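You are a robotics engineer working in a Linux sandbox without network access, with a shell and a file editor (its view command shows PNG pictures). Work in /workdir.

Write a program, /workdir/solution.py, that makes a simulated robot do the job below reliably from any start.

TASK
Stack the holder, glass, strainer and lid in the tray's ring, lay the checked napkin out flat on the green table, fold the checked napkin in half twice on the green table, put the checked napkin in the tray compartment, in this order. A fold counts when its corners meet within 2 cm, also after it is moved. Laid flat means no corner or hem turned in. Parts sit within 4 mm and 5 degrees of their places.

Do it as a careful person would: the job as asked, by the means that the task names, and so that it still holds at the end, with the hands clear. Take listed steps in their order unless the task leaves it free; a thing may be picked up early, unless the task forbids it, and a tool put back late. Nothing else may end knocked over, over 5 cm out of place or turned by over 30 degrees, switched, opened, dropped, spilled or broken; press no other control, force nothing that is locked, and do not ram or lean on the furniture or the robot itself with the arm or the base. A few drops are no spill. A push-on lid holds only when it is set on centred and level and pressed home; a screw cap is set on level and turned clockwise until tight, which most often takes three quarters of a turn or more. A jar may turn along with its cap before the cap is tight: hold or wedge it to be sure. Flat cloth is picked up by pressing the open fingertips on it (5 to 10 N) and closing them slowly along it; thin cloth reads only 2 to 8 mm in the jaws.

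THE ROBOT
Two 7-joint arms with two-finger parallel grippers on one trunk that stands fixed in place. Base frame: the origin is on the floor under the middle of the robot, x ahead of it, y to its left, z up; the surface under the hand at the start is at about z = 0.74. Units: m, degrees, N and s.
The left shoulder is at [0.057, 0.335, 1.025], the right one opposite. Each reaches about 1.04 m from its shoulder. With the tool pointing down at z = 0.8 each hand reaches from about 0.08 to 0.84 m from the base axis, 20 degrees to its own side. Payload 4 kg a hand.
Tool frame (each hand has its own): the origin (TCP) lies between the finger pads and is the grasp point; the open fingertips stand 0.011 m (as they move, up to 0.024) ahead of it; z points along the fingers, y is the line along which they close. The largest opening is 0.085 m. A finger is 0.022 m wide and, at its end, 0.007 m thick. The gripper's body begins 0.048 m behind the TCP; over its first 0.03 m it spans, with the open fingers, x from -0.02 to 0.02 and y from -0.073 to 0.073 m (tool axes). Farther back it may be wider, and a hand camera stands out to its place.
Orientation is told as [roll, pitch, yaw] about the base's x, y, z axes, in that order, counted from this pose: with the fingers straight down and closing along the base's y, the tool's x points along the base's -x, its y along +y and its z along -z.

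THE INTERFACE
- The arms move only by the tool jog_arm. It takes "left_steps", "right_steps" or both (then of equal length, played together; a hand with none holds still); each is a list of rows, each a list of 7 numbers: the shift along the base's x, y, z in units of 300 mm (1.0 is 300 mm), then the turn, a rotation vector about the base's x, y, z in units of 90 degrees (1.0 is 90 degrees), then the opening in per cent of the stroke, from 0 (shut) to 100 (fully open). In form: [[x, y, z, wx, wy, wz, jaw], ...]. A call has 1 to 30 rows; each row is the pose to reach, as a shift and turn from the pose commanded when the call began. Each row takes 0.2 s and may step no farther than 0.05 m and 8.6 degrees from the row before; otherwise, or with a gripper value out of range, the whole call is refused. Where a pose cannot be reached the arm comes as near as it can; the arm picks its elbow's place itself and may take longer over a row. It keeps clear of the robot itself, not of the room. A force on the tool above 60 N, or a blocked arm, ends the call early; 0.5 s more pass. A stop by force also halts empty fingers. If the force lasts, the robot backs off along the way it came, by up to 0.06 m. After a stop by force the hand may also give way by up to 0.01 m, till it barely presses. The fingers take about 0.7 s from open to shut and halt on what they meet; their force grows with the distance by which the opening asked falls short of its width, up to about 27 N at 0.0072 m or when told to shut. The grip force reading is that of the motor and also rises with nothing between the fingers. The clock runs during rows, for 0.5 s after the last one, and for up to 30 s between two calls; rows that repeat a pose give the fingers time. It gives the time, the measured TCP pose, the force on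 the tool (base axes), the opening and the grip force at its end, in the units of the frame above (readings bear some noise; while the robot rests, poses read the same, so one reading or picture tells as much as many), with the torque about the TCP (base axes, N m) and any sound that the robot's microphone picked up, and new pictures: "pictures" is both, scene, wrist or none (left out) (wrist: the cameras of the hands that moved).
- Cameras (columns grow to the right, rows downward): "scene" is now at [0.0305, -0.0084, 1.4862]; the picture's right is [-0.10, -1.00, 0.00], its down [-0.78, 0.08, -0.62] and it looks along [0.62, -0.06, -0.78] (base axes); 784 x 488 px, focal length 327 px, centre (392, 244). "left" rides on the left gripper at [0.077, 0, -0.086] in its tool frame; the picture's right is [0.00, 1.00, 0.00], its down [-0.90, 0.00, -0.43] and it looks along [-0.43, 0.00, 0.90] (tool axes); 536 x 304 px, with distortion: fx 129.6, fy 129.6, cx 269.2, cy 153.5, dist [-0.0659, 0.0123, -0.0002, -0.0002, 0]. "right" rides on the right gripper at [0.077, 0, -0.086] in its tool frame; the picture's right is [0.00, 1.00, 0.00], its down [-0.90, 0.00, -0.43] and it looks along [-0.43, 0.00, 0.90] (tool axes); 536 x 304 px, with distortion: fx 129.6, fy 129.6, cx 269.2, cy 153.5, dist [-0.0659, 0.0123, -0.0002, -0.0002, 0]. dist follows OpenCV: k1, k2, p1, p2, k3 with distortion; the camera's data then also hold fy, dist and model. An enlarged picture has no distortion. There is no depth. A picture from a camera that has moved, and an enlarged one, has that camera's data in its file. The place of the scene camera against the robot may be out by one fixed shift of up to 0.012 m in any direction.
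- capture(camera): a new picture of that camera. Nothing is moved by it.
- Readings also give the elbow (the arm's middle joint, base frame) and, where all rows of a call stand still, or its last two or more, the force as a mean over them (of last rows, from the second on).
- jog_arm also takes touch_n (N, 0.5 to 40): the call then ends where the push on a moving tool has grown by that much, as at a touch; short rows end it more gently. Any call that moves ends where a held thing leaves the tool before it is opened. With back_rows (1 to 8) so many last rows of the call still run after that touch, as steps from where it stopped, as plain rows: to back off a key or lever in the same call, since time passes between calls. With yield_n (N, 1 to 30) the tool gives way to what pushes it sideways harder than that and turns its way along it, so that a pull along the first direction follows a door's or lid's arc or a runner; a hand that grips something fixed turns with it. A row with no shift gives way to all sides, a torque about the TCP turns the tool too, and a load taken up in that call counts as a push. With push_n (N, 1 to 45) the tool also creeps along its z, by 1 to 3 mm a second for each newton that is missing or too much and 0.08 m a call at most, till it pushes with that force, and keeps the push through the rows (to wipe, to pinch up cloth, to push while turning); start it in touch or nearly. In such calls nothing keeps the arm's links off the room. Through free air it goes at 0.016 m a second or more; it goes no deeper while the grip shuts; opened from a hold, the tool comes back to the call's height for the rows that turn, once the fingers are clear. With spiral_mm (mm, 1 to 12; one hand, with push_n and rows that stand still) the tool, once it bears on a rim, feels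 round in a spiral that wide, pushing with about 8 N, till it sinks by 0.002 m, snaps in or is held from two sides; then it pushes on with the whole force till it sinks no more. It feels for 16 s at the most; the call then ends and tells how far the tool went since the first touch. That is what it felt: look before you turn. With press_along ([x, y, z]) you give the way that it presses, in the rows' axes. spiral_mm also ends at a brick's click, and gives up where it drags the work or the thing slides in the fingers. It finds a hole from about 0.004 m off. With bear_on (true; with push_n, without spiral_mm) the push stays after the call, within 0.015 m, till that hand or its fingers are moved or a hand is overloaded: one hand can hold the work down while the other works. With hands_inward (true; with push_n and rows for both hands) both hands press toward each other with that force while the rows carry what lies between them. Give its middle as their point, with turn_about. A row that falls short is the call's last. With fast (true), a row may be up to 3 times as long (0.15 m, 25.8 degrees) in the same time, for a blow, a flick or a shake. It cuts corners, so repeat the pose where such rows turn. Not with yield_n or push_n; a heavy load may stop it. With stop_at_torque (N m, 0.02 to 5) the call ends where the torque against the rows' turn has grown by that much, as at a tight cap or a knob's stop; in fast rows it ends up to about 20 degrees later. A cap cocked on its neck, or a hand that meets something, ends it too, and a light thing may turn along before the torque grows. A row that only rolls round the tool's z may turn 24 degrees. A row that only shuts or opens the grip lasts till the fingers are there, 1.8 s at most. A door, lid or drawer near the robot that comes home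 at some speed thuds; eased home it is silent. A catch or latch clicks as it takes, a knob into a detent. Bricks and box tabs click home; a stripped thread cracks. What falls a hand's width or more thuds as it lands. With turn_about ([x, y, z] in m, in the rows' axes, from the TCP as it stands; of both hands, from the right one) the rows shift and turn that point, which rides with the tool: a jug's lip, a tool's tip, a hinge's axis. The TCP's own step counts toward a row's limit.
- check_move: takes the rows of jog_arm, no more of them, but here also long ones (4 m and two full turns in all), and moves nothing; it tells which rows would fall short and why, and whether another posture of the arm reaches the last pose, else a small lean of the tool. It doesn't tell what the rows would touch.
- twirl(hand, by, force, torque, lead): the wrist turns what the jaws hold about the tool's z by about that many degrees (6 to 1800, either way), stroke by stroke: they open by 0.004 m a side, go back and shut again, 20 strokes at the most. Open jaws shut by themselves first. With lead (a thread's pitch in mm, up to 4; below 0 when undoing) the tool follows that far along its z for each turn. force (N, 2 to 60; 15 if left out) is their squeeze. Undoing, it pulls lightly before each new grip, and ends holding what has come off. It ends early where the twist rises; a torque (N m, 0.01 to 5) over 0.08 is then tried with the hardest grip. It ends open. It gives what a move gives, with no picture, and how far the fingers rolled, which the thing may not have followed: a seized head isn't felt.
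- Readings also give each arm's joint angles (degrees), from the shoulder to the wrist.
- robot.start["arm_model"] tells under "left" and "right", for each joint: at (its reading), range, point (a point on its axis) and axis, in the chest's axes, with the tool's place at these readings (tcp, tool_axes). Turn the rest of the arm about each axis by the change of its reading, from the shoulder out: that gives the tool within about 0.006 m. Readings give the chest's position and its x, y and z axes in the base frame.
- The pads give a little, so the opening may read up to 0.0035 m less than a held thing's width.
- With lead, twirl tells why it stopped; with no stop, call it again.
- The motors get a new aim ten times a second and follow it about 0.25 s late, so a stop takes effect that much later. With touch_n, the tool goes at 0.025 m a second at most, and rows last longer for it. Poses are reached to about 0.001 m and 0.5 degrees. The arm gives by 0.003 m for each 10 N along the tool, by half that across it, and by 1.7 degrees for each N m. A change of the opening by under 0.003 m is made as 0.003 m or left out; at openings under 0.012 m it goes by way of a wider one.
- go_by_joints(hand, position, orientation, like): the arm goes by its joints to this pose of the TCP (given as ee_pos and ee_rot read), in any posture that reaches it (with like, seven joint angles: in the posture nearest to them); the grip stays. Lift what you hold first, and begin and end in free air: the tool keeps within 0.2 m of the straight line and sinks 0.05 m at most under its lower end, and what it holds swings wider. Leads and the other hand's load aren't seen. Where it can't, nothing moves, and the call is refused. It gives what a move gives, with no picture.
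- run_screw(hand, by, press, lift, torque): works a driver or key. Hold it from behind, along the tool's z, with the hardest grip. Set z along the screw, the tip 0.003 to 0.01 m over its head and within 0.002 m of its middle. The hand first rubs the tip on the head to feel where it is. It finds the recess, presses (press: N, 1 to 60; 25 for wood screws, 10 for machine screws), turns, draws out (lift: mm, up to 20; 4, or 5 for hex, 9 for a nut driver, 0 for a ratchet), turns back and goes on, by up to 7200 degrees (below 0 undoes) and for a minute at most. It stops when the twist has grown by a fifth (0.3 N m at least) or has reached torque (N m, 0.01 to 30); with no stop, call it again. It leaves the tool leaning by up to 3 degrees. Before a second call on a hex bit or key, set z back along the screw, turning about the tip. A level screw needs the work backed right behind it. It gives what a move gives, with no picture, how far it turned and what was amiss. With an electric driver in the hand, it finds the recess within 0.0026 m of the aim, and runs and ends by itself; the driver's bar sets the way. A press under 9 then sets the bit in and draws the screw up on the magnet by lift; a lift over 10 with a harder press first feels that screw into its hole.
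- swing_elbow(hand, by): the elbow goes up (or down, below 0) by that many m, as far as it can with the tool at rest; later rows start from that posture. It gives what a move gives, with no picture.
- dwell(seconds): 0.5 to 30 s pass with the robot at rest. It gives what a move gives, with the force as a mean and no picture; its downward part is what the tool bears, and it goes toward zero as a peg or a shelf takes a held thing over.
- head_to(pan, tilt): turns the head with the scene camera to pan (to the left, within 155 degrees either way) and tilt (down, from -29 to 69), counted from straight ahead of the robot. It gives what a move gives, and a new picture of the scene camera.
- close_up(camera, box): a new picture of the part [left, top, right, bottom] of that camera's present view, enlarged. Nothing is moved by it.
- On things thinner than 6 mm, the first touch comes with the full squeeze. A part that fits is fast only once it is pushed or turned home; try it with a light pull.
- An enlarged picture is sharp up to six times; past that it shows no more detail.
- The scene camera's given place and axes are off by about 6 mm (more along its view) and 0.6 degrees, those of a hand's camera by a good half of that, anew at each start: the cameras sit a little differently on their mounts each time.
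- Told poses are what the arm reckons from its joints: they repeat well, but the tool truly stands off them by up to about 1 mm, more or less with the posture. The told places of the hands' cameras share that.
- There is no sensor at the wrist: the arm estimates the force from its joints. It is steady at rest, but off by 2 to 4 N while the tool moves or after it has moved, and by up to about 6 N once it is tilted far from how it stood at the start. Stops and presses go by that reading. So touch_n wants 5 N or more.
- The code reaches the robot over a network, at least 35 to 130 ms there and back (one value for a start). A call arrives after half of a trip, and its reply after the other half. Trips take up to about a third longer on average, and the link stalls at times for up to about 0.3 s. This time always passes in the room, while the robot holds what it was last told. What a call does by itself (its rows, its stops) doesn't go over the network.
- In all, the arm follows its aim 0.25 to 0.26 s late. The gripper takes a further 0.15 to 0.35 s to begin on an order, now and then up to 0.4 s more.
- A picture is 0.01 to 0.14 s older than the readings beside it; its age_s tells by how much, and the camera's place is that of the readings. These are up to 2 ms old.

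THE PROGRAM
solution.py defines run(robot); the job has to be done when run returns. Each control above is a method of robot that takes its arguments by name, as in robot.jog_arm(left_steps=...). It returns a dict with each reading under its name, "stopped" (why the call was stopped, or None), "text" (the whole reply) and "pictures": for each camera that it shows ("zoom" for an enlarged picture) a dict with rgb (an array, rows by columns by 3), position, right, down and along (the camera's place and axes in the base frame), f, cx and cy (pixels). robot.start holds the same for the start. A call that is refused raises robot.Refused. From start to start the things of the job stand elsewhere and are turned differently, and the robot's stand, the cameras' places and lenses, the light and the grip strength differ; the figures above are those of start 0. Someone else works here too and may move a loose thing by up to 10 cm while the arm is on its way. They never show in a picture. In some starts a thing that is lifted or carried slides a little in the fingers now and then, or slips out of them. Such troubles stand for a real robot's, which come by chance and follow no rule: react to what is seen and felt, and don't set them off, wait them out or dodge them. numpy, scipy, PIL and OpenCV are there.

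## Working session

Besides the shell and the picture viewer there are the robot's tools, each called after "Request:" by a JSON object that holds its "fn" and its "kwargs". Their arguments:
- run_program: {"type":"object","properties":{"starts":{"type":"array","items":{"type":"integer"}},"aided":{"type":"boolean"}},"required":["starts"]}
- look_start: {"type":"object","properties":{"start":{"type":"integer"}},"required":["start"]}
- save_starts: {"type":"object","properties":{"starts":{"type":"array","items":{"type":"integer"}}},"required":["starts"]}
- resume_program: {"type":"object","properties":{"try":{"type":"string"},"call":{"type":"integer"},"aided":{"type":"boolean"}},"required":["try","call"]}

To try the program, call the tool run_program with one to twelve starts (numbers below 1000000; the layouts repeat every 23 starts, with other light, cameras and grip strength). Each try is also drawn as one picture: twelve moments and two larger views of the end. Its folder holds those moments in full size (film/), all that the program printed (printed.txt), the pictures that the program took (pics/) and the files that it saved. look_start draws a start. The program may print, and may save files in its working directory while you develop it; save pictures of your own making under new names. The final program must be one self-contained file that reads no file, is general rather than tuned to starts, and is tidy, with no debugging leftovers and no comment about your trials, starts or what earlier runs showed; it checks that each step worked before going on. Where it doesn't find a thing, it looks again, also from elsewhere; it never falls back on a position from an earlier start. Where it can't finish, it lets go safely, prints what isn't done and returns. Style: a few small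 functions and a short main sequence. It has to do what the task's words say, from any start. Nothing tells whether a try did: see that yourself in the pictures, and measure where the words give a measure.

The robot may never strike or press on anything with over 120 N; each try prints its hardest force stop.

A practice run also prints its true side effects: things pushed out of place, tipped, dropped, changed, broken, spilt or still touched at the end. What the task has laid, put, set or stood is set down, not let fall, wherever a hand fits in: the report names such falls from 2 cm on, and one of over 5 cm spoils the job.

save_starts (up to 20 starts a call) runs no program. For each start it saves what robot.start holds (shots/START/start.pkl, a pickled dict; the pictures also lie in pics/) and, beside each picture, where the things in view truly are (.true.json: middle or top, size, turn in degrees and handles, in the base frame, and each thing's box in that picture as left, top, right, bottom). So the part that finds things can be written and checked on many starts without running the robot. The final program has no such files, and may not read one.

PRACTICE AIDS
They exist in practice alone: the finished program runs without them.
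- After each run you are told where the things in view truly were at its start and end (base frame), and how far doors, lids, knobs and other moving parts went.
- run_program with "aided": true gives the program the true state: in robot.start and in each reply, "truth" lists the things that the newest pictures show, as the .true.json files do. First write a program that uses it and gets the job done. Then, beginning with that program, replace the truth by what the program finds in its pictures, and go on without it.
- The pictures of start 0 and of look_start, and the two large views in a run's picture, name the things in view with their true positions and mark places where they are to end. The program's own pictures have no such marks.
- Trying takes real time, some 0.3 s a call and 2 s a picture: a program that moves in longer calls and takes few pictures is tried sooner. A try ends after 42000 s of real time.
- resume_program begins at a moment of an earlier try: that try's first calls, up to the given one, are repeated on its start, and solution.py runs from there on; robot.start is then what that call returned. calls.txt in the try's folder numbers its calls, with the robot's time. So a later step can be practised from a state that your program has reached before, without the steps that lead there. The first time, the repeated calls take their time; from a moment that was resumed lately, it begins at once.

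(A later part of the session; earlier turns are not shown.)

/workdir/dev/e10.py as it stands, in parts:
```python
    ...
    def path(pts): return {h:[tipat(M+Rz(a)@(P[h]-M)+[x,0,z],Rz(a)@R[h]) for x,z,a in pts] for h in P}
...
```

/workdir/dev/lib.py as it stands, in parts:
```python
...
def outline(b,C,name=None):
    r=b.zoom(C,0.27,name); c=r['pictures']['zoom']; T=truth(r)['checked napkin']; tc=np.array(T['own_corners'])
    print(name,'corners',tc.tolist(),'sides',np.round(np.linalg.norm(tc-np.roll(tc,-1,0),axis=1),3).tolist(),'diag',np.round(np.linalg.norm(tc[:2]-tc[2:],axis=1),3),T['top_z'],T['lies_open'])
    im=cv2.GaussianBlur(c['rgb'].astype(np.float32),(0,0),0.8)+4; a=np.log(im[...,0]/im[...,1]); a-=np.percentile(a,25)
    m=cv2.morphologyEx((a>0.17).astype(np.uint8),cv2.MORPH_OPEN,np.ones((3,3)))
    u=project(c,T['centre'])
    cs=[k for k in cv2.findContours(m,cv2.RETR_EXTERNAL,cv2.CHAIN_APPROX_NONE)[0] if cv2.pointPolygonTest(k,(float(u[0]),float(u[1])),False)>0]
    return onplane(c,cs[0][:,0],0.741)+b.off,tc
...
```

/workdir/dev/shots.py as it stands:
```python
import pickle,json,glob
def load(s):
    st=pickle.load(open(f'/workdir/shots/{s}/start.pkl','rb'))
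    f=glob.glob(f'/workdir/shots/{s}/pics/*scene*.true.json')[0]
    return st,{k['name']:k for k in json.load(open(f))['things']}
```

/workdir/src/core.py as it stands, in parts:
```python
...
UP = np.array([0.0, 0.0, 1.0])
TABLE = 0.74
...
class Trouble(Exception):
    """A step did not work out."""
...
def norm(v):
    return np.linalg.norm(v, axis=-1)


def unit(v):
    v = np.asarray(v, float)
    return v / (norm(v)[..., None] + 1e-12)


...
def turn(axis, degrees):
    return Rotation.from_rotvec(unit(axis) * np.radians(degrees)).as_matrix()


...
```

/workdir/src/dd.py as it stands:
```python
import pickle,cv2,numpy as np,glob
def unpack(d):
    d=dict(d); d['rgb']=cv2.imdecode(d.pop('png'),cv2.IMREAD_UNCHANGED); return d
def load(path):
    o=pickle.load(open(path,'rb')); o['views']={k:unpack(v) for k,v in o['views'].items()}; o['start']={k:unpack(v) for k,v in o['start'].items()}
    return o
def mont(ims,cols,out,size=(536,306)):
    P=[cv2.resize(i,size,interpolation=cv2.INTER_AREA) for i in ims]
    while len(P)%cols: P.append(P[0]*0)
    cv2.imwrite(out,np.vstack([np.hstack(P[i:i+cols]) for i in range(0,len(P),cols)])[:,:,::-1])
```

View /tmp/a.png

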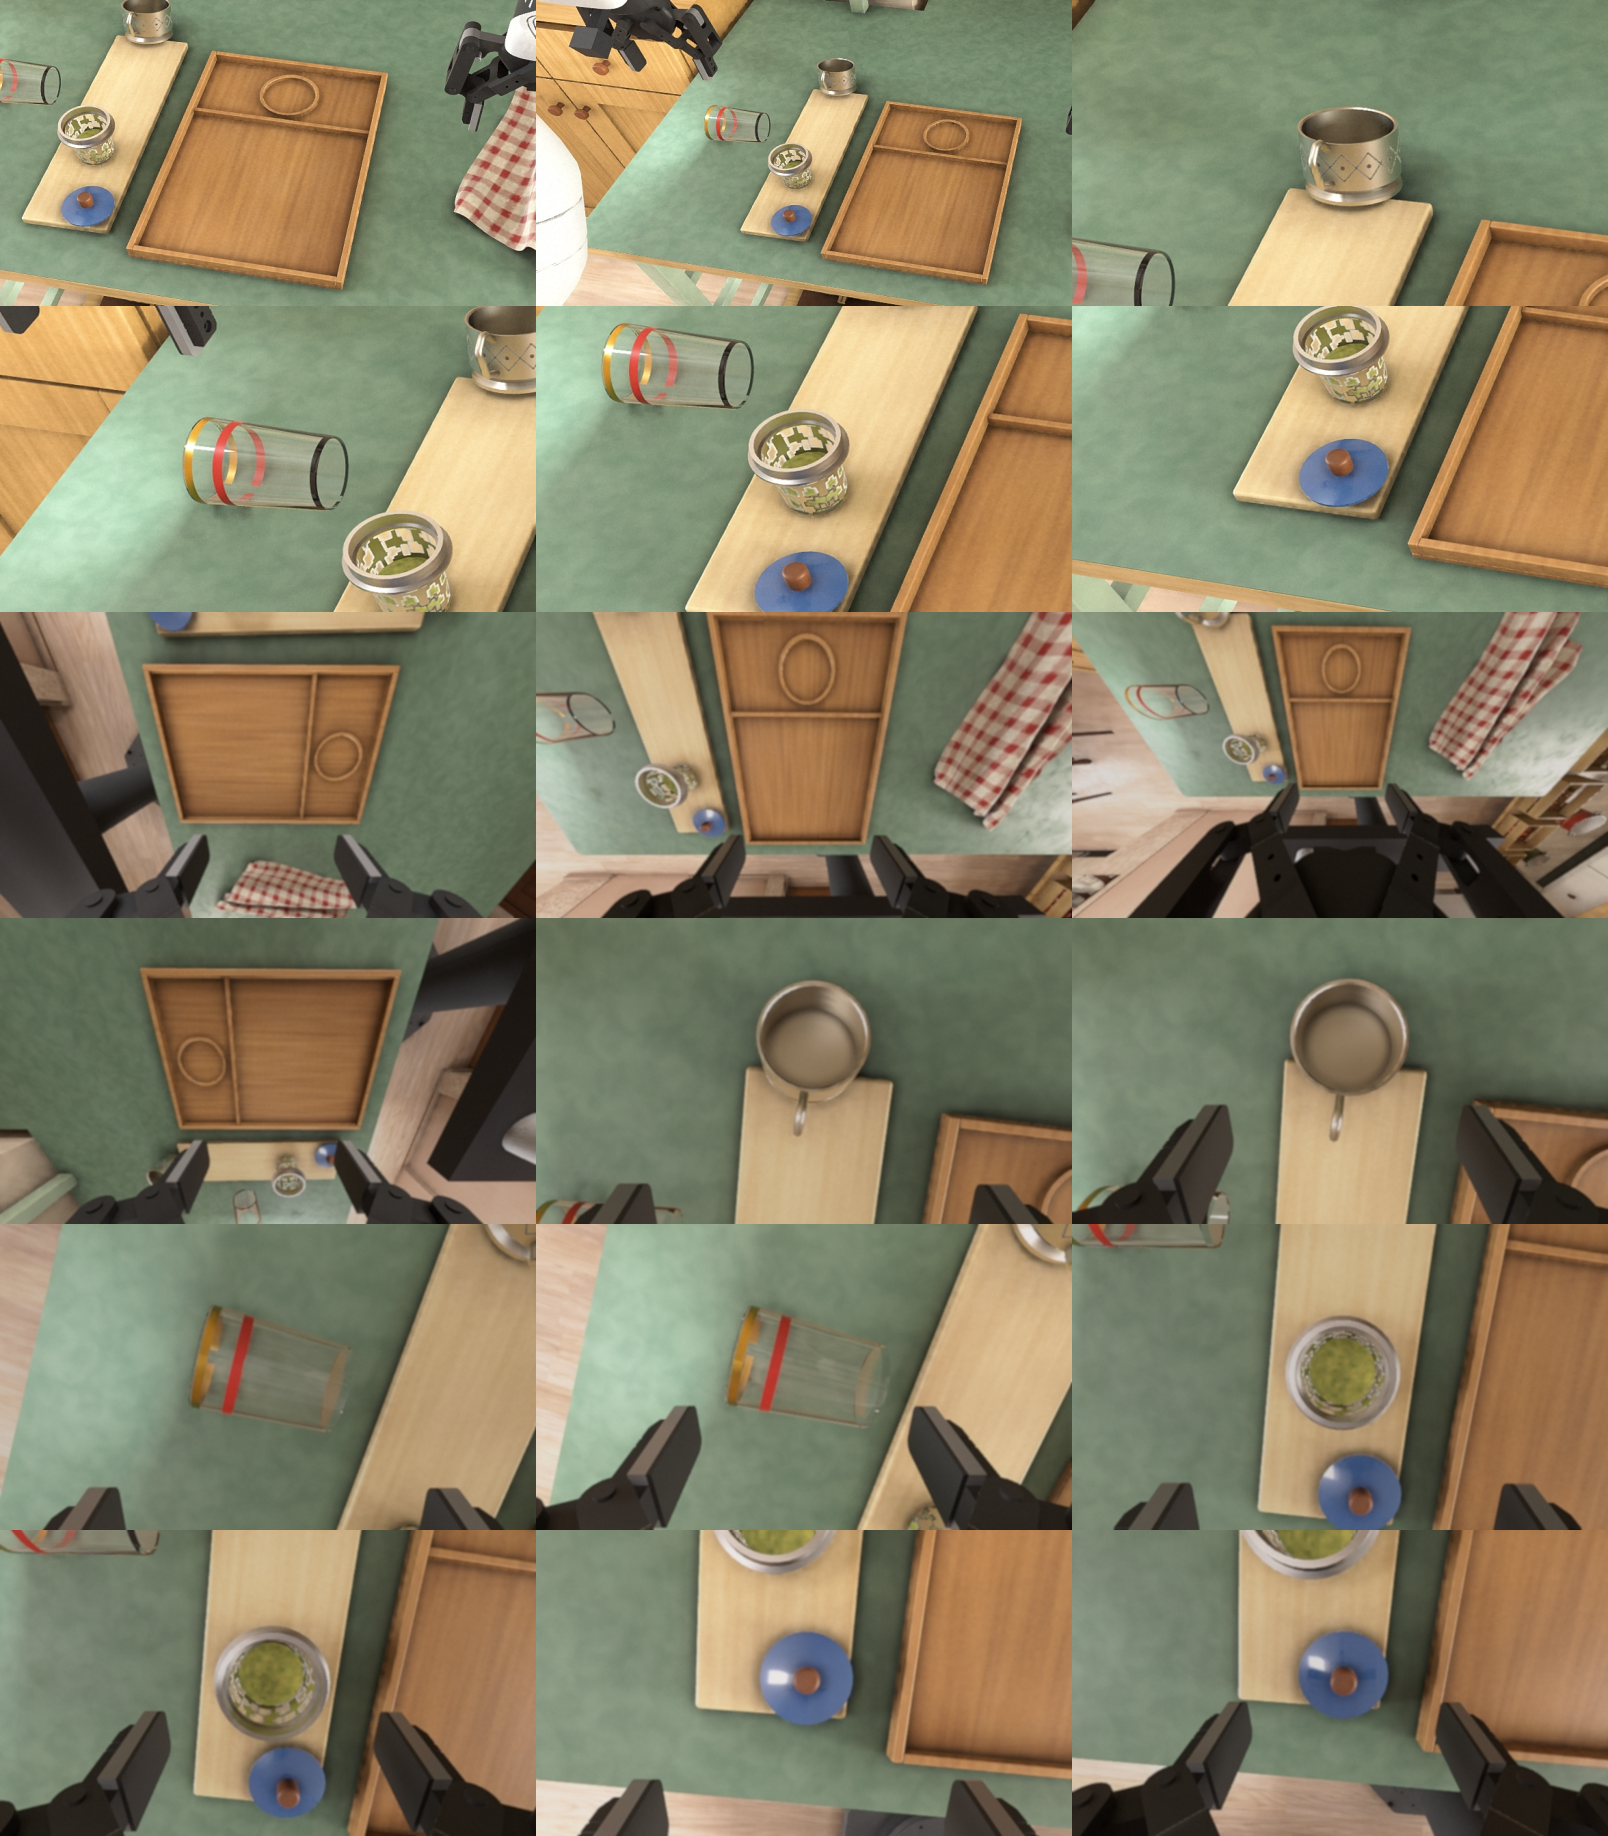

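```bash
cd /workdir; python3 -c "
import pickle
for s in range(23):
    st=pickle.load(open(f'shots/{s}/start.pkl','rb')); print(s,st['left_ee_pos'],st['left_ee_rot'],st['left_joint angles'],'|',st['right_ee_pos'],st['right_ee_rot'],st['right_joint angles'],st['head pan, tilt'])
"; head -c 1500 runs/024_start23/calls.txt
```

```text
0 [0.4189, 0.64, 1.0474] [0.0, 0.0, 0.0] [-28.1, 23.4, 19.9, 77.6, -7.9, 80.4, -132.2] | [0.483, -0.2495, 1.0295] [0.0, -0.1, 0.0] [-31.0, 33.0, -69.5, 86.8, 31.1, 81.6, 140.1] [-5.6, 51.4]
1 [0.4882, 0.3761, 1.012] [0.0, 0.0, 0.0] [21.3, 20.6, 38.8, 91.6, -13.4, 72.5, -160.3] | [0.4585, -0.0348, 0.9782] [0.0, 0.0, 0.0] [25.6, 29.7, -17.5, 81.0, 9.1, 70.6, 136.1] [7.0, 54.3]
2 [0.4752, 0.263, 1.0327] [0.1, 0.0, -0.1] [-29.9, 26.7, -59.3, 88.2, 23.3, 78.4, 148.6] | [0.4997, -0.2139, 1.0021] [0.0, 0.0, 0.0] [-20.4, 33.4, -58.5, 85.8, 28.8, 77.0, 139.6] [-3.2, 48.2]
3 [0.496, 0.3477, 1.0392] [0.0, 0.0, 0.0] [39.9, 27.2, 66.0, 87.3, -24.9, 81.7, -152.7] | [0.441, -0.1305, 1.0564] [0.0, -0.1, 0.0] [0.2, 21.3, -39.9, 83.5, 13.7, 80.1, 139.5] [0.9, 50.8]
4 [0.4722, 0.2687, 1.0057] [0.0, 0.0, 0.0] [-31.5, 28.3, -60.4, 92.5, 25.4, 74.2, 147.0] | [0.5128, -0.1807, 0.9879] [0.1, -0.1, 0.0] [-9.0, 32.3, -44.9, 83.4, 23.2, 73.7, 142.1] [-1.3, 49.1]
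5 [0.4833, 0.3999, 1.0262] [0.0, -0.1, 0.0] [36.8, 30.0, 73.5, 90.7, -29.0, 81.2, -140.9] | [0.441, -0.1303, 1.0606] [0.1, 0.0, 0.1] [1.9, 20.6, -37.1, 82.9, 12.4, 80.5, 140.9] [3.8, 51.4]
6 [0.3669, 0.691, 1.0226] [0.0, 0.0, 0.0] [-48.0, 23.7, 2.7, 80.7, -1.1, 75.6, -129.2] | [0.43, -0.1626, 1.0719] [0.1, 0.0, 0.1] [-8.0, 18.2, -44.4, 85.5, 12.7, 81.5, 143.2] [0.2, 48.5]
7 [0.4458, 0.3118, 1.0763] [0.0, -0.1, 0.0] [-48.9, 32.0, -85.5, 87.7, 31.9, 89.4, 143.9] | [0.3761, -0.0152, 1.0756] [0.0, 0.0, 0.0] [44.6, 18.6, -0.2, 78.5, 0.1, 82.9, 135.2] [9.3, 51.7]
8 [0.4942, 0.3869, 1.0149] [0.0, -0.1, 0.0] [28.7, 24.7, 53.9, 90.2, -20.4, 75.5, -152.2] | [0.4579, -0.0479, 0.9981] [0.0, -0.2, 0.0] [22.0, 28.2, -21.2, 80.4, 10.5, 73.2, 136.0] [13.3, 54.6]
9 [0.4916, 0.2314, 1.0055] [-0.1, -0.1, 0.0] [-10.5, 24.0, -34.1, 88.2, 13.9, 71.9, 154.4] | [0.5139, -0.1782, 1.0018] [0.0, -0.1, -0.1] [-9.4, 32.4, -46.8, 81.3, 23.7, 76.3, 141.5] [1.6, 50.2]
10 [0.4552, 0.2979, 1.0527] [0.0, -0.1, 0.1] [-43.0, 27.5, -72.7, 89.7, 26.4, 82.3, 148.5] | [0.5078, -0.1926, 1.0044] [-0.1, 0.0, 0.1] [-13.4, 32.2, -50.8, 82.9, 25.2, 76.8, 141.3] [-0.2, 46.2]
11 [0.4973, 0.2186, 1.0392] [0.0, 0.1, 0.0] [-19.0, 29.1, -54.0, 81.6, 23.4, 81.2, 144.9] | [0.5179, -0.1655, 0.9932] [0.0, 0.0, 0.0] [-6.2, 33.1, -43.9, 80.7, 23.1, 75.3, 141.1] [-4.3, 49.9]
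12 [0.5235, 0.3449, 1.0046] [0.0, 0.0, 0.0] [30.7, 28.6, 51.6, 86.3, -22.7, 76.1, -157.1] | [0.5258, -0.1353, 1.0123] [0.0, 0.0, 0.1] [1.7, 33.0, -37.1, 74.3, 19.5, 79.0, 142.2] [3.0, 49.2]
13 [0.4851, 0.3973, 1.0667] [0.0, 0.1, 0.0] [15.6, 18.0, 34.7, 83.7, -10.2, 81.6, -160.7] | [0.4573, -0.0458, 1.0082] [0.0, 0.0, 0.0] [27.9, 27.0, -12.1, 79.0, 5.6, 74.6, 139.9] [6.2, 48.4]
14 [0.5104, 0.1863, 1.0365] [-0.1, -0.1, 0.0] [-6.1, 27.8, -38.6, 78.0, 17.2, 80.0, 147.8] | [0.4364, -0.1429, 1.0533] [0.1, 0.1, -0.1] [-1.6, 19.9, -39.2, 85.6, 12.5, 79.0, 141.6] [-1.3, 47.7]
15 [0.5023, 0.2067, 0.9962] [0.0, 0.0, 0.0] [-12.6, 29.4, -44.4, 85.9, 21.0, 73.3, 145.9] | [0.5208, -0.1551, 1.0347] [0.2, 0.0, 0.0] [-2.6, 31.2, -40.5, 74.0, 19.7, 81.6, 143.6] [-2.2, 50.1]
16 [0.5064, 0.3762, 1.0663] [0.0, 0.0, 0.0] [30.4, 25.1, 57.3, 80.8, -21.0, 85.3, -153.9] | [0.4564, -0.061, 1.005] [0.0, -0.1, 0.0] [19.9, 26.9, -22.2, 81.4, 10.3, 73.6, 137.2] [10.3, 53.3]
17 [0.5555, 0.2906, 0.9864] [0.0, 0.0, 0.0] [-30.4, 46.2, -71.3, 78.8, 43.3, 84.7, 141.5] | [0.4956, -0.2231, 1.0245] [0.1, 0.0, 0.0] [-24.4, 33.8, -64.8, 84.0, 30.6, 81.4, 138.8] [-3.0, 48.7]
18 [0.4852, 0.2441, 1.0744] [0.0, 0.0, 0.0] [-8.7, 19.4, -28.8, 80.3, 9.2, 82.7, 160.1] | [0.5023, -0.2086, 1.0323] [0.1, 0.0, -0.1] [-20.4, 33.3, -61.5, 81.0, 29.1, 82.5, 139.2] [-3.8, 51.3]
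19 [0.5263, 0.2819, 1.0374] [-0.1, 0.0, 0.0] [-29.9, 36.3, -65.4, 78.2, 32.6, 85.6, 146.7] | [0.5293, -0.1235, 0.9842] [0.0, 0.0, 0.0] [4.2, 34.6, -34.4, 76.2, 19.4, 74.9, 141.1] [-1.5, 58.2]
20 [0.4862, 0.2427, 1.0495] [0.0, 0.0, 0.1] [-3.8, 19.3, -21.6, 84.0, 7.1, 78.2, 161.8] | [0.5089, -0.1907, 1.05] [0.0, 0.0, 0.0] [-12.5, 30.4, -50.8, 76.3, 23.2, 84.0, 143.3] [-1.7, 50.0]
21 [0.4949, 0.2242, 1.055] [0.0, 0.0, 0.0] [-6.3, 22.0, -29.7, 80.5, 10.9, 80.4, 156.6] | [0.448, -0.1032, 1.0581] [0.0, 0.0, 0.0] [12.3, 21.7, -26.6, 79.8, 9.7, 80.8, 141.1] [1.3, 50.5]
22 [0.5615, 0.2793, 0.9764] [0.0, 0.0, 0.0] [-10.6, 32.4, -27.5, 79.2, 15.1, 72.0, 162.2] | [0.5185, -0.162, 1.0098] [0.2, 0.0, 0.1] [-4.4, 31.8, -41.3, 78.3, 20.7, 77.4, 143.1] [-4.3, 51.0]
1 0.1 s close_up
2 0.1 s close_up
3 0.2 s close_up
4 0.3 s close_up
5 0.3 s close_up
6 0.4 s close_up
7 4.0 s jog_arm
8 4.1 s close_up
9 4.9 s jog_arm
10 4.9 s close_up
11 5.0 s close_up
12 5.0 s capture
13 7.7 s jog_arm
14 8.4 s jog_arm
15 8.5 s close_up
16 11.0 s jog_arm
17 11.2 s close_up
18 11.9 s jog_arm
19 12.0 s close_up
20 14.2 s jog_arm
21 14.2 s close_up
22 15.7 s jog_arm
23 15.8 s close_up
24 17.7 s jog_arm
25 17.8 s close_up
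26 18.6 s jog_arm
27 18.6 s close_up
28 20.0 s jog_arm
29 20.1 s close_up
30 20.9 s jog_arm
31 21.0 s close_up
```

```bash
cd /workdir/src; cat > t0.py <<'EOF'
import sys; sys.path.insert(0,'../dev')
from shots import load
import numpy as np, cv2
def project(c,P):
    d=np.asarray(P)-c['position']; z=d@c['along']; return np.stack([c['cx']+c['f']*(d@c['right'])/z,c['cy']+c['f']*(d@c['down'])/z],-1)
ims=[]
for s in range(23):
    st,T=load(s); c=st['pictures']['scene']; im=c['rgb'].astype(float)+2
    tc=np.array(T['tray compartment']['top'])
    def col(P,r=2):
        u=project(c,P).round().astype(int); v=np.median(im[u[1]-r:u[1]+r+1,u[0]-r:u[0]+r+1].reshape(-1,3),0); return v
    g=col(tc+[0.3,0,0],4); w=col(tc); b=col(tc+[0.08,0.21,0]); 
    f=lambda v:np.round([np.log(v[0]/v[1]),np.log(v[2]/v[1]),np.log(v[1])],2)
    print(s,g,f(g),'wood',f(w)-f(g),'board',f(b)-f(g),c['f'])
    ims.append(c['rgb'][100:400,150:650])
from dd import mont
mont(ims,4,'/tmp/a.png',(400,240))
EOF
python3 t0.py
```

```text
0 [ 94. 113.  92.] [-0.18 -0.21  4.73] wood [ 0.5  -0.26  0.01] board [ 0.32 -0.08  0.4 ] 326.9
1 [108. 114.  85.] [-0.05 -0.29  4.74] wood [ 0.53 -0.31 -0.07] board [ 0.32 -0.08  0.39] 310.3
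2 [107. 121.  92.] [-0.12 -0.27  4.8 ] wood [ 0.53 -0.28 -0.07] board [ 0.31 -0.03  0.29] 361.3
3 [102. 122.  97.] [-0.18 -0.23  4.8 ] wood [ 0.52 -0.28 -0.12] board [ 0.32 -0.04  0.35] 344.1
4 [115. 133. 102.] [-0.15 -0.27  4.89] wood [ 0.53 -0.28 -0.06] board [ 0.32 -0.03  0.27] 343.3
5 [112. 133. 102.] [-0.17 -0.27  4.89] wood [ 0.54 -0.27 -0.17] board [ 0.34 -0.08  0.33] 381.1
6 [ 87. 106.  86.] [-0.2  -0.21  4.66] wood [ 0.53 -0.27 -0.03] board [ 0.31 -0.03  0.34] 320.1
7 [119. 144. 115.] [-0.19 -0.22  4.97] wood [ 0.51 -0.28 -0.04] board [ 0.33 -0.08  0.39] 402.7
8 [ 94. 115.  94.] [-0.2  -0.2   4.74] wood [ 0.55 -0.27 -0.14] board [ 0.32 -0.04  0.4 ] 325.3
9 [114. 140. 114.] [-0.21 -0.21  4.94] wood [ 0.53 -0.28 -0.14] board [ 0.33 -0.06  0.35] 346.5
10 [108. 121.  92.] [-0.11 -0.27  4.8 ] wood [ 0.49 -0.28 -0.06] board [ 0.3  -0.04  0.29] 390.3
11 [113. 134. 104.] [-0.17 -0.25  4.9 ] wood [ 0.53 -0.27 -0.09] board [ 0.3  -0.07  0.3 ] 391.4
12 [112. 129. 103.] [-0.14 -0.23  4.86] wood [ 0.53 -0.31 -0.18] board [ 0.3  -0.06  0.41] 328.8
13 [ 97. 120. 101.] [-0.21 -0.17  4.79] wood [ 0.55 -0.3  -0.12] board [ 0.33 -0.09  0.42] 366.8
14 [108. 127. 102.] [-0.16 -0.22  4.84] wood [ 0.5  -0.28 -0.06] board [ 0.32 -0.09  0.33] 324.8
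15 [ 90. 112.  92.] [-0.22 -0.2   4.72] wood [ 0.54 -0.29 -0.16] board [ 0.34 -0.09  0.36] 390.7
16 [102. 113.  92.] [-0.1  -0.21  4.73] wood [ 0.5  -0.27  0.01] board [0.24 0.05 0.28] 317.5
17 [103. 122.  93.] [-0.17 -0.27  4.8 ] wood [ 0.53 -0.27 -0.1 ] board [ 0.32 -0.06  0.33] 291.6
18 [122. 138. 107.] [-0.12 -0.25  4.93] wood [ 0.51 -0.31 -0.19] board [ 0.27 -0.06  0.41] 369.5
19 [ 95. 117.  92.] [-0.21 -0.24  4.76] wood [ 0.53 -0.26 -0.11] board [ 0.33 -0.07  0.35] 372.3
20 [113. 135. 112.] [-0.18 -0.19  4.91] wood [ 0.52 -0.3  -0.15] board [ 0.31 -0.03  0.34] 337.8
21 [116. 121.  89.] [-0.04 -0.31  4.8 ] wood [ 0.5  -0.29 -0.13] board [ 0.3  -0.07  0.38] 347.9
22 [123. 147. 116.] [-0.18 -0.24  4.99] wood [ 0.51 -0.29 -0.11] board [0.26 0.02 0.26] 362.4
```

View /tmp/a.png

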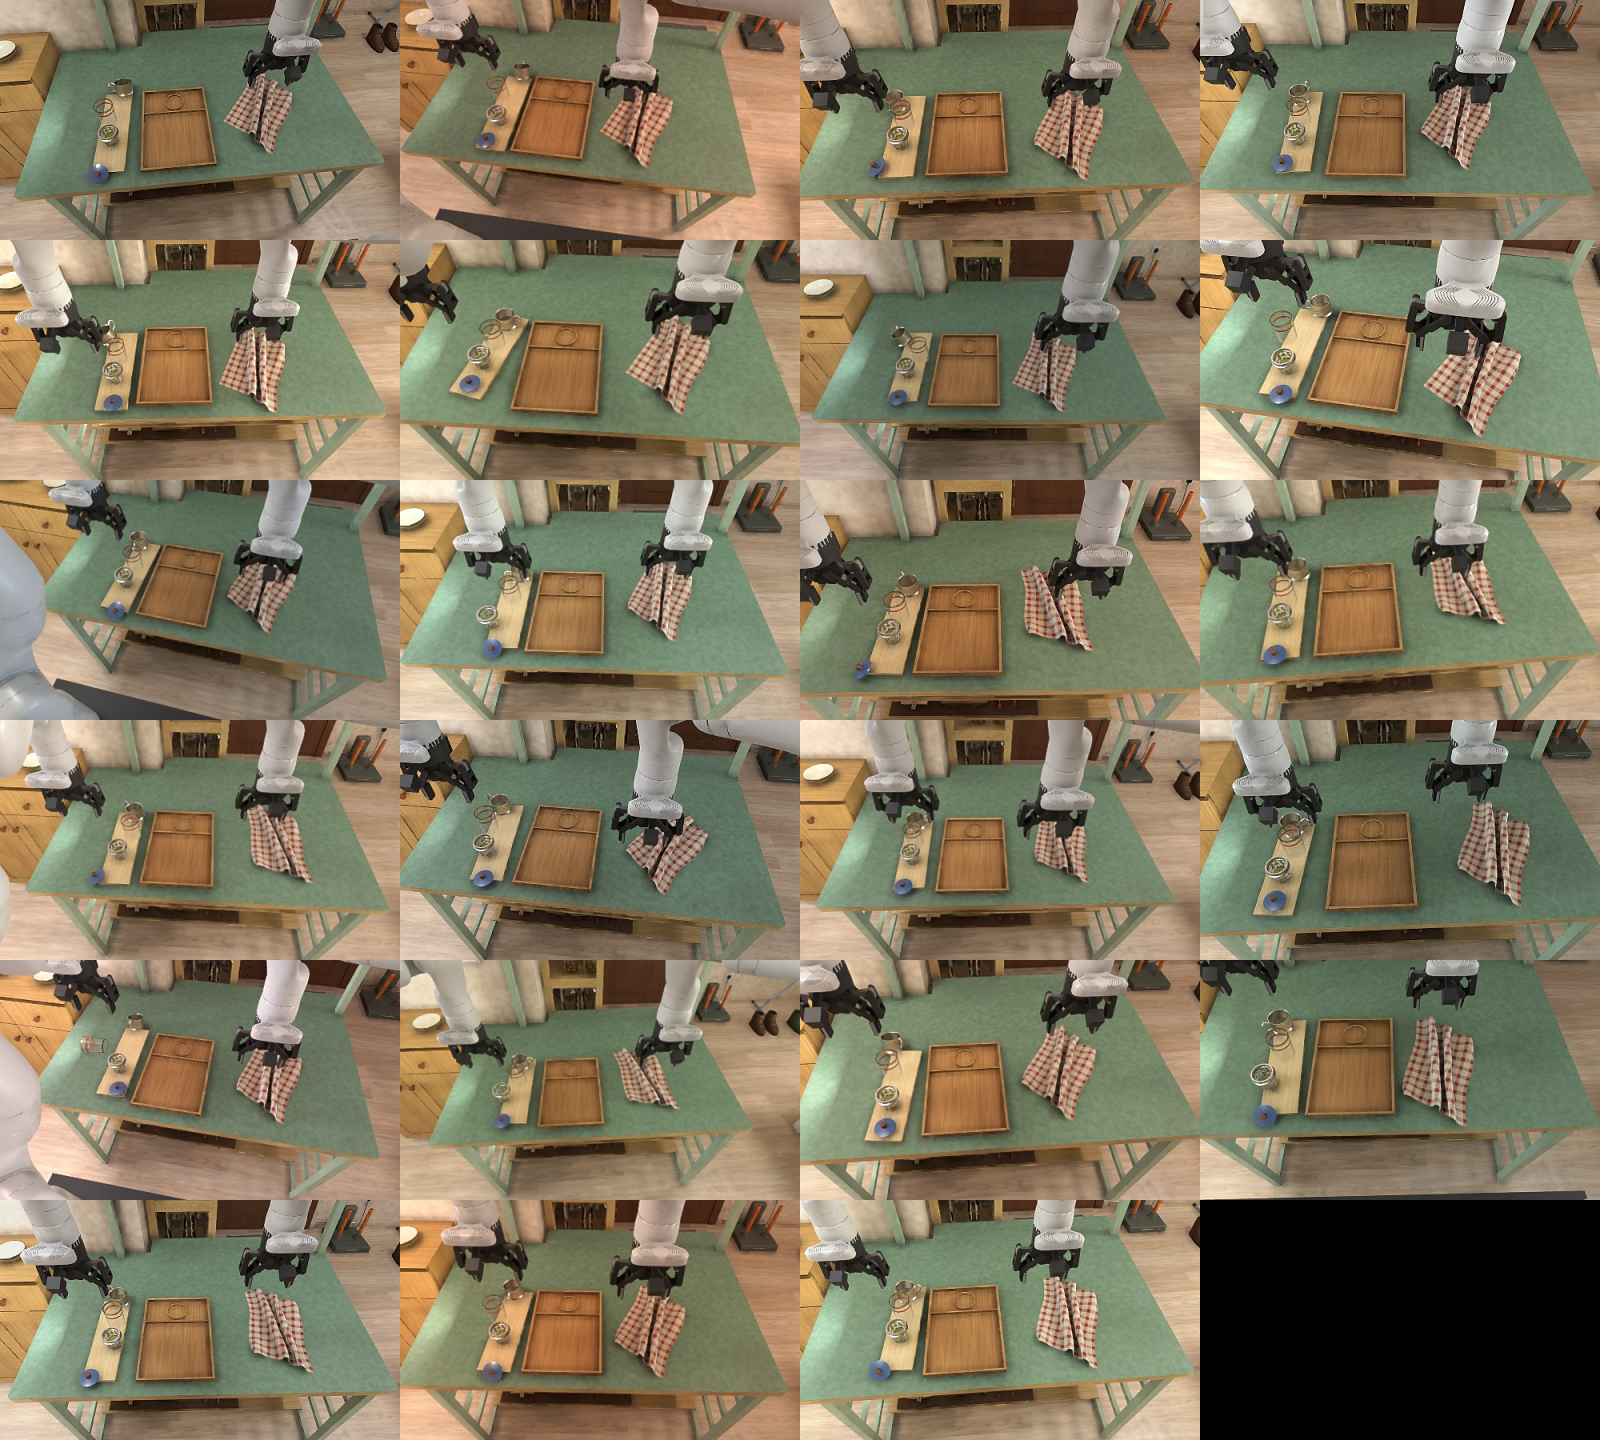

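```bash
cd /workdir/src; cat > see.py <<'EOF'


# ---------------------------------------------------------------- cameras

class View:
    """A picture with its camera. Colours are scaled so that the table reads (1, 1, 1)."""

    def __init__(self, picture, green, fix=np.zeros(6)):
        self.image = cv2.GaussianBlur((picture["rgb"].astype(np.float32) + 3) / np.float32(green), (0, 0), 0.7)
        self.told = np.array(picture["position"]), np.array([picture[k] for k in ("right", "down", "along")]).T
        self.f, self.middle = picture["f"], np.array([picture["cx"], picture["cy"]])
        self.correct(fix)

    def correct(self, fix):
        """Applies the error of the camera's mount: a shift and a turn in its own axes."""
        position, axes = self.told
        self.position = position + axes @ fix[:3]
        self.axes = axes @ Rotation.from_rotvec(fix[3:]).as_matrix()

    def project(self, points):
        q = (points - self.position) @ self.axes
        return self.middle + self.f * q[..., :2] / np.maximum(q[..., 2:], 1e-3)

    def onto(self, pixels, z):
        q = (pixels - self.middle) / self.f
        rays = q @ self.axes[:, :2].T + self.axes[:, 2]
        return self.position + rays * (z - self.position[2]) / rays[..., 2:]

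    def sample(self, pixels, image=None):
        """Colours at these pixels; NaN outside the picture."""
        image = self.image if image is None else image
        flat = np.float32(pixels).reshape(-1, 2)
        grid = np.resize(flat, (len(flat) // 1024 + 1, 1024, 2))
        values = cv2.remap(image, grid, None, cv2.INTER_LINEAR, borderValue=(np.nan,) * 4)
        return values.reshape(-1, *image.shape[2:])[:len(flat)].reshape(pixels.shape[:-1] + image.shape[2:])

    def across(self, points, tangents):
        """Pixels of points on a line, and the line's normals in the picture."""
        pixels = self.project(points)
        along = unit(self.project(points + 1e-4 * tangents) - pixels)
        return pixels, np.stack([-along[..., 1], along[..., 0]], -1)


def redness(colour):
    return np.log(colour[..., 0] / colour[..., 1])


def blueness(colour):
    return np.log(colour[..., 2] / colour[..., 1])


def table_green(picture):
    """The commonest colour at table height in front of the robot."""
    view = View(picture, (1, 1, 1))
    colours = view.sample(view.project(plan_grid(0.01))).reshape(-1, 3)
    colours = colours[(colours[:, 1] > 45) & (redness(colours) < 0.05) & (blueness(colours) < -0.05)]
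    if len(colours) < 300:
        raise Trouble("the green table is not in view")
    return np.median(colours, 0)


def plan_grid(cell, z=TABLE, low=(0.25, -0.8), high=(1.05, 0.8)):
    x, y = np.meshgrid(np.arange(low[0], high[0], cell), np.arange(low[1], high[1], cell), indexing="ij")
    return np.stack([x, y, np.full_like(x, z)], -1)


def peak(profiles, offsets):
    """Where each profile is highest, between its samples, and how high."""
    profiles = np.nan_to_num(profiles)
    best = profiles[:, 1:-1].argmax(1) + 1
    a, b, c = (profiles[np.arange(len(best)), best + k] for k in (-1, 0, 1))
    shift = np.clip(0.5 * (a - c) / np.minimum(a - 2 * b + c, -1e-9), -1, 1)
    return offsets[best] + shift * (offsets[1] - offsets[0]), b


# ---------------------------------------------------------------- the tray

TRAY_SIZE = np.array([0.336, 0.236, 0.02])


def spot_tray(view):
    """Rough (x, y, yaw) of a wooden rectangle with green all round it."""
    cell = 0.005
    grid = plan_grid(cell, TABLE + 0.01)
    red = np.nan_to_num(redness(view.sample(view.project(grid))), nan=0.3)
    wood, green = np.float32(np.abs(red - 0.52) < 0.15), np.float32(np.abs(red) < 0.15)
    offsets = plan_grid(cell, 0, (-0.25, -0.25), (0.251, 0.251))
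    best = 0, None
    for yaw in range(-90, 90, 3):
        out = (np.abs(offsets @ turn(UP, yaw)) - TRAY_SIZE / 2)[..., :2].max(-1)
        inside, around = np.float32((out < -0.005) & (out > -0.05)), np.float32((out > 0.008) & (out < 0.025))
        score = cv2.filter2D(wood, -1, inside / inside.sum()) * cv2.filter2D(green, -1, around / around.sum())
        if score.max() > best[0]:
            best = score.max(), np.array([*grid.reshape(-1, 3)[score.argmax(), :2], yaw])
    return best[1] if best[0] > 0.45 else None


def tray_outline(tray, view):
    """Points on the tray's outline as seen from this camera, in the tray's frame, with their outward directions."""
    eye = (view.position - [tray[0], tray[1], TABLE]) @ turn(UP, tray[2])
    points, outward = [], []
    for out in np.array([[1.0, 0, 0], [0, 1, 0], [-1, 0, 0], [0, -1, 0]]):
        side = np.cross(UP, out)
        reach, half = abs(out @ TRAY_SIZE) / 2, abs(side @ TRAY_SIZE) / 2 - 0.015
        height = 0 if eye @ out > reach else TRAY_SIZE[2]
        points += [out * reach + side * t + UP * height for t in np.linspace(-half, half, 40)]
        outward += [out] * 40
    return np.array(points), np.array(outward)


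def on_tray(tray, points):
    return points @ turn(UP, tray[2]).T + [tray[0], tray[1], TABLE]


def tray_edges(tray, view, reach):
    """Finds the step from wood to green within reach of the expected outline."""
    points, outward = tray_outline(tray, view)
    pixels, normals = view.across(on_tray(tray, points), np.cross(UP, outward) @ turn(UP, tray[2]).T)
    span = max(4.0, reach * view.f / norm(on_tray(tray, points) - view.position).mean())
    offsets = np.arange(-span, span, 0.5)
    colour = view.sample(pixels[:, None] + normals[:, None] * offsets[:, None])
    beyond = view.sample(pixels[:, None] + normals[:, None] * (offsets[:, None] + 4))
    fall = -np.gradient(colour[..., 0] - colour[..., 1], axis=1) * (np.abs(redness(beyond)) < 0.17)
    offset, strength = peak(fall, offsets)
    good = strength > 0.02
    return points[good], (pixels + normals * offset[:, None])[good], normals[good]


def fit_tray(tray, views, calibrate=False):
    """Fits the tray to the views of each camera and, if asked, the errors of the cameras' mounts with it."""
    spread = {"scene": [0.01] * 3 + [0.01] * 3, "left": [0.004] * 3 + [0.006] * 3}
    cameras = list(views) if calibrate else []
    x = np.concatenate([tray, np.zeros(6 * len(cameras))])
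    every = [view for group in views.values() for view in group]

    def misfit(x, edges):
        prior = []
        for camera, fix in zip(cameras, x[3:].reshape(-1, 6)):
            prior += list(2 * fix / spread[camera])
            for view in views[camera]:
                view.correct(fix)
        return np.concatenate([((view.project(on_tray(x, points)) - pixels) * normals).sum(1)
                               for view, (points, pixels, normals) in zip(every, edges)] + [prior])

    for reach in (0.022, 0.008, 0.003, 0.003):
        edges = [tray_edges(x, view, reach) for view in every]
        if min(len(e[0]) for e in edges) < 50:
            return None
        x = least_squares(misfit, x, args=(edges,), loss="soft_l1", x_scale="jac").x
    if np.median(np.abs(misfit(x, edges))) > 0.6:
        return None
    return x[:3], dict(zip(cameras, x[3:].reshape(-1, 6)))
EOF
cat > t1.py <<'EOF'
exec(open('core.py').read()); exec(open('see.py').read())
import sys,time; sys.path.insert(0,'../dev')
import shots; from dd import *
np.set_printoptions(precision=4,suppress=True,linewidth=150)
if 0:
  for s in range(23):
    st,T=shots.load(s); p=st['pictures']['scene']; t=time.time(); g=table_green(p); v=View(p,g); tr=spot_tray(v)
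    print(s,g,tr,np.array(T['tray compartment']['top'][:2])+[0.052,0],round(time.time()-t,2))
for f in sys.argv[1:]:
    o=load(f); V=o['views']; g=table_green(o['start']['scene']); gl=table_green(V['full']); tr=spot_tray(View(o['start']['scene'],g))
    print(f,g,gl,tr,o['truth0']['tray compartment']['top'])
    for ks in ([0,1,2],[0,2],[0,1],[1,2]):
        t=time.time()
        vs={'scene':[View(V['tray'],g)],'left':[View(V['cal%d'%k],gl) for k in ks]}
        r=fit_tray(tr,vs,True); print(ks,r,round(time.time()-t,2))
EOF
sed -i 's/^if 0:/if 1:/' t1.py; python3 t1.py ../runs/024*/data.pkl;  sed -i 's/^if 1:/if 0:/' t1.py
```

```text
0 [ 98.6156 117.2381  95.3281] [0.585 0.    0.   ] [ 0.58  -0.005] 0.35
1 [113.6335 118.4442  90.1995] [0.545 0.21  0.   ] [0.53  0.195] 0.34
2 [111.9964 124.8616  96.0883] [0.64  0.045 0.   ] [0.63  0.045] 0.33
3 [105.1721 123.9508  98.8338] [0.57 0.09 0.  ] [0.58  0.095] 0.31
4 [120.7546 137.6165 106.9965] [0.65  0.045 0.   ] [0.63  0.045] 0.3
5 [117.7701 136.5912 105.1171] [0.58  0.135 0.   ] [0.58  0.145] 0.3
6 [ 91.5983 109.7799  89.9127] [0.635 0.1   0.   ] [0.63  0.095] 0.3
7 [125.6625 149.3087 119.7978] [0.59  0.195 0.   ] [0.58  0.195] 0.32
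8 [ 96.7796 116.8285  96.311 ] [0.58 0.19 0.  ] [0.58  0.195] 0.32
9 [117.2817 142.4036 116.0572] [0.59 0.1  0.  ] [0.58  0.095] 0.32
10 [114.0733 125.4198  95.9729] [0.63 0.09 0.  ] [0.63  0.095] 0.32
11 [118.968  138.3072 108.0424] [0.625 0.055 0.   ] [0.63  0.045] 0.31
12 [115.8516 132.6885 105.6129] [0.625 0.08  0.   ] [0.63  0.095] 0.33
13 [ 99.6004 120.175  101.2206] [0.64 0.18 0.  ] [0.63  0.195] 0.34
14 [112.6478 131.2445 105.3538] [0.635 0.055 0.   ] [0.63  0.045] 0.34
15 [ 89.7045 109.94    90.1418] [0.575 0.035 0.   ] [0.58  0.045] 0.34
16 [108.5761 120.6203  99.0745] [0.58 0.18 0.  ] [0.58  0.195] 0.35
17 [109.761  127.3138  97.7725] [0.62  0.055 0.   ] [0.63  0.045] 0.35
18 [122.4999 137.2414 107.1486] [0.595 0.045 0.   ] [0.58  0.045] 0.35
19 [ 94.5295 114.4238  91.4365] [0.52  0.105 0.   ] [0.53  0.095] 0.35
20 [115.8979 137.6117 114.2562] [0.565 0.035 0.   ] [0.58  0.045] 0.35
21 [118.1582 122.3805  90.3908] [0.585 0.105 0.   ] [0.58  0.095] 0.35
22 [130.0413 151.5213 120.3992] [0.59 0.04 0.  ] [0.58  0.045] 0.35
../runs/024_start23/data.pkl [116.8993 141.711  117.5063] [116.4017 137.698  115.0188] [0.615 0.015 0.   ] [0.528, -0.005, 0.746]
[0, 1, 2] None 0.02
[0, 2] None 0.02
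[0, 1] None 0.01
[1, 2] None 0.01
../runs/024_start39/data.pkl [ 97.897  113.7401  90.7707] [135.6853 145.2469 126.2376] [0.575 0.195 0.   ] [0.528, 0.195, 0.746]
[0, 1, 2] (array([ 0.58  ,  0.1938, -0.1881]), {'scene': array([-0.006 , -0.0047,  0.0025,  0.0016,  0.0051, -0.0005]), 'left': array([-0.0018,  0.0053,  0.0022, -0.0005,  0.0037, -0.0003])}) 0.12
[0, 2] (array([ 0.58  ,  0.1939, -0.2112]), {'scene': array([-0.0063, -0.0048,  0.0025,  0.0015,  0.0054, -0.0003]), 'left': array([-0.0009,  0.0052,  0.0021, -0.0009,  0.0019, -0.0007])}) 0.09
[0, 1] (array([ 0.5795,  0.1938, -0.1729]), {'scene': array([-0.006 , -0.0044,  0.0022,  0.0015,  0.0049, -0.0008]), 'left': array([-0.0008,  0.0052,  0.0019, -0.0013,  0.0003, -0.0013])}) 0.08
[1, 2] (array([ 0.5802,  0.1935, -0.2296]), {'scene': array([-0.006 , -0.0047,  0.0026,  0.0016,  0.0054,  0.0002]), 'left': array([-0.0011,  0.0044,  0.0021, -0.0019,  0.0021, -0.0008])}) 0.09
```

```bash
cd /workdir/src; cat > t2.py <<'EOF'
exec(open('core.py').read()); exec(open('see.py').read())
import sys; from dd import *
o=load(sys.argv[1]); V=o['views']; T=o['truth0']; tr=np.array([*np.array(T['tray compartment']['top'][:2])+[0.052,0],0])
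ims=[]
for p in [o['start']['scene'],V['tray'],V['cal0'],V['cal2']]:
    v=View(p,(1,1,1)); im=p['rgb'].copy(); pts,_=tray_outline(tr,v)
    for u in v.project(on_tray(tr,pts)): cv2.circle(im,tuple(map(int,u.round())),1,(255,0,255),-1)
    ims.append(im)
mont(ims,2,'/tmp/a.png',(784,488))
print({k:v for k,v in o['start']['scene'].items() if k!='rgb'})
EOF
python3 t2.py ../runs/024_start23/data.pkl
```

```text
{'position': array([ 0.0295, -0.0125,  1.4855]), 'right': array([-0.1447, -0.9895,  0.    ]), 'down': array([-0.7774,  0.1137, -0.6187]), 'along': array([ 0.6122, -0.0895, -0.7856]), 'f': 318.0, 'cx': 392.0, 'cy': 244.0, 'age_s': 0.081}
```

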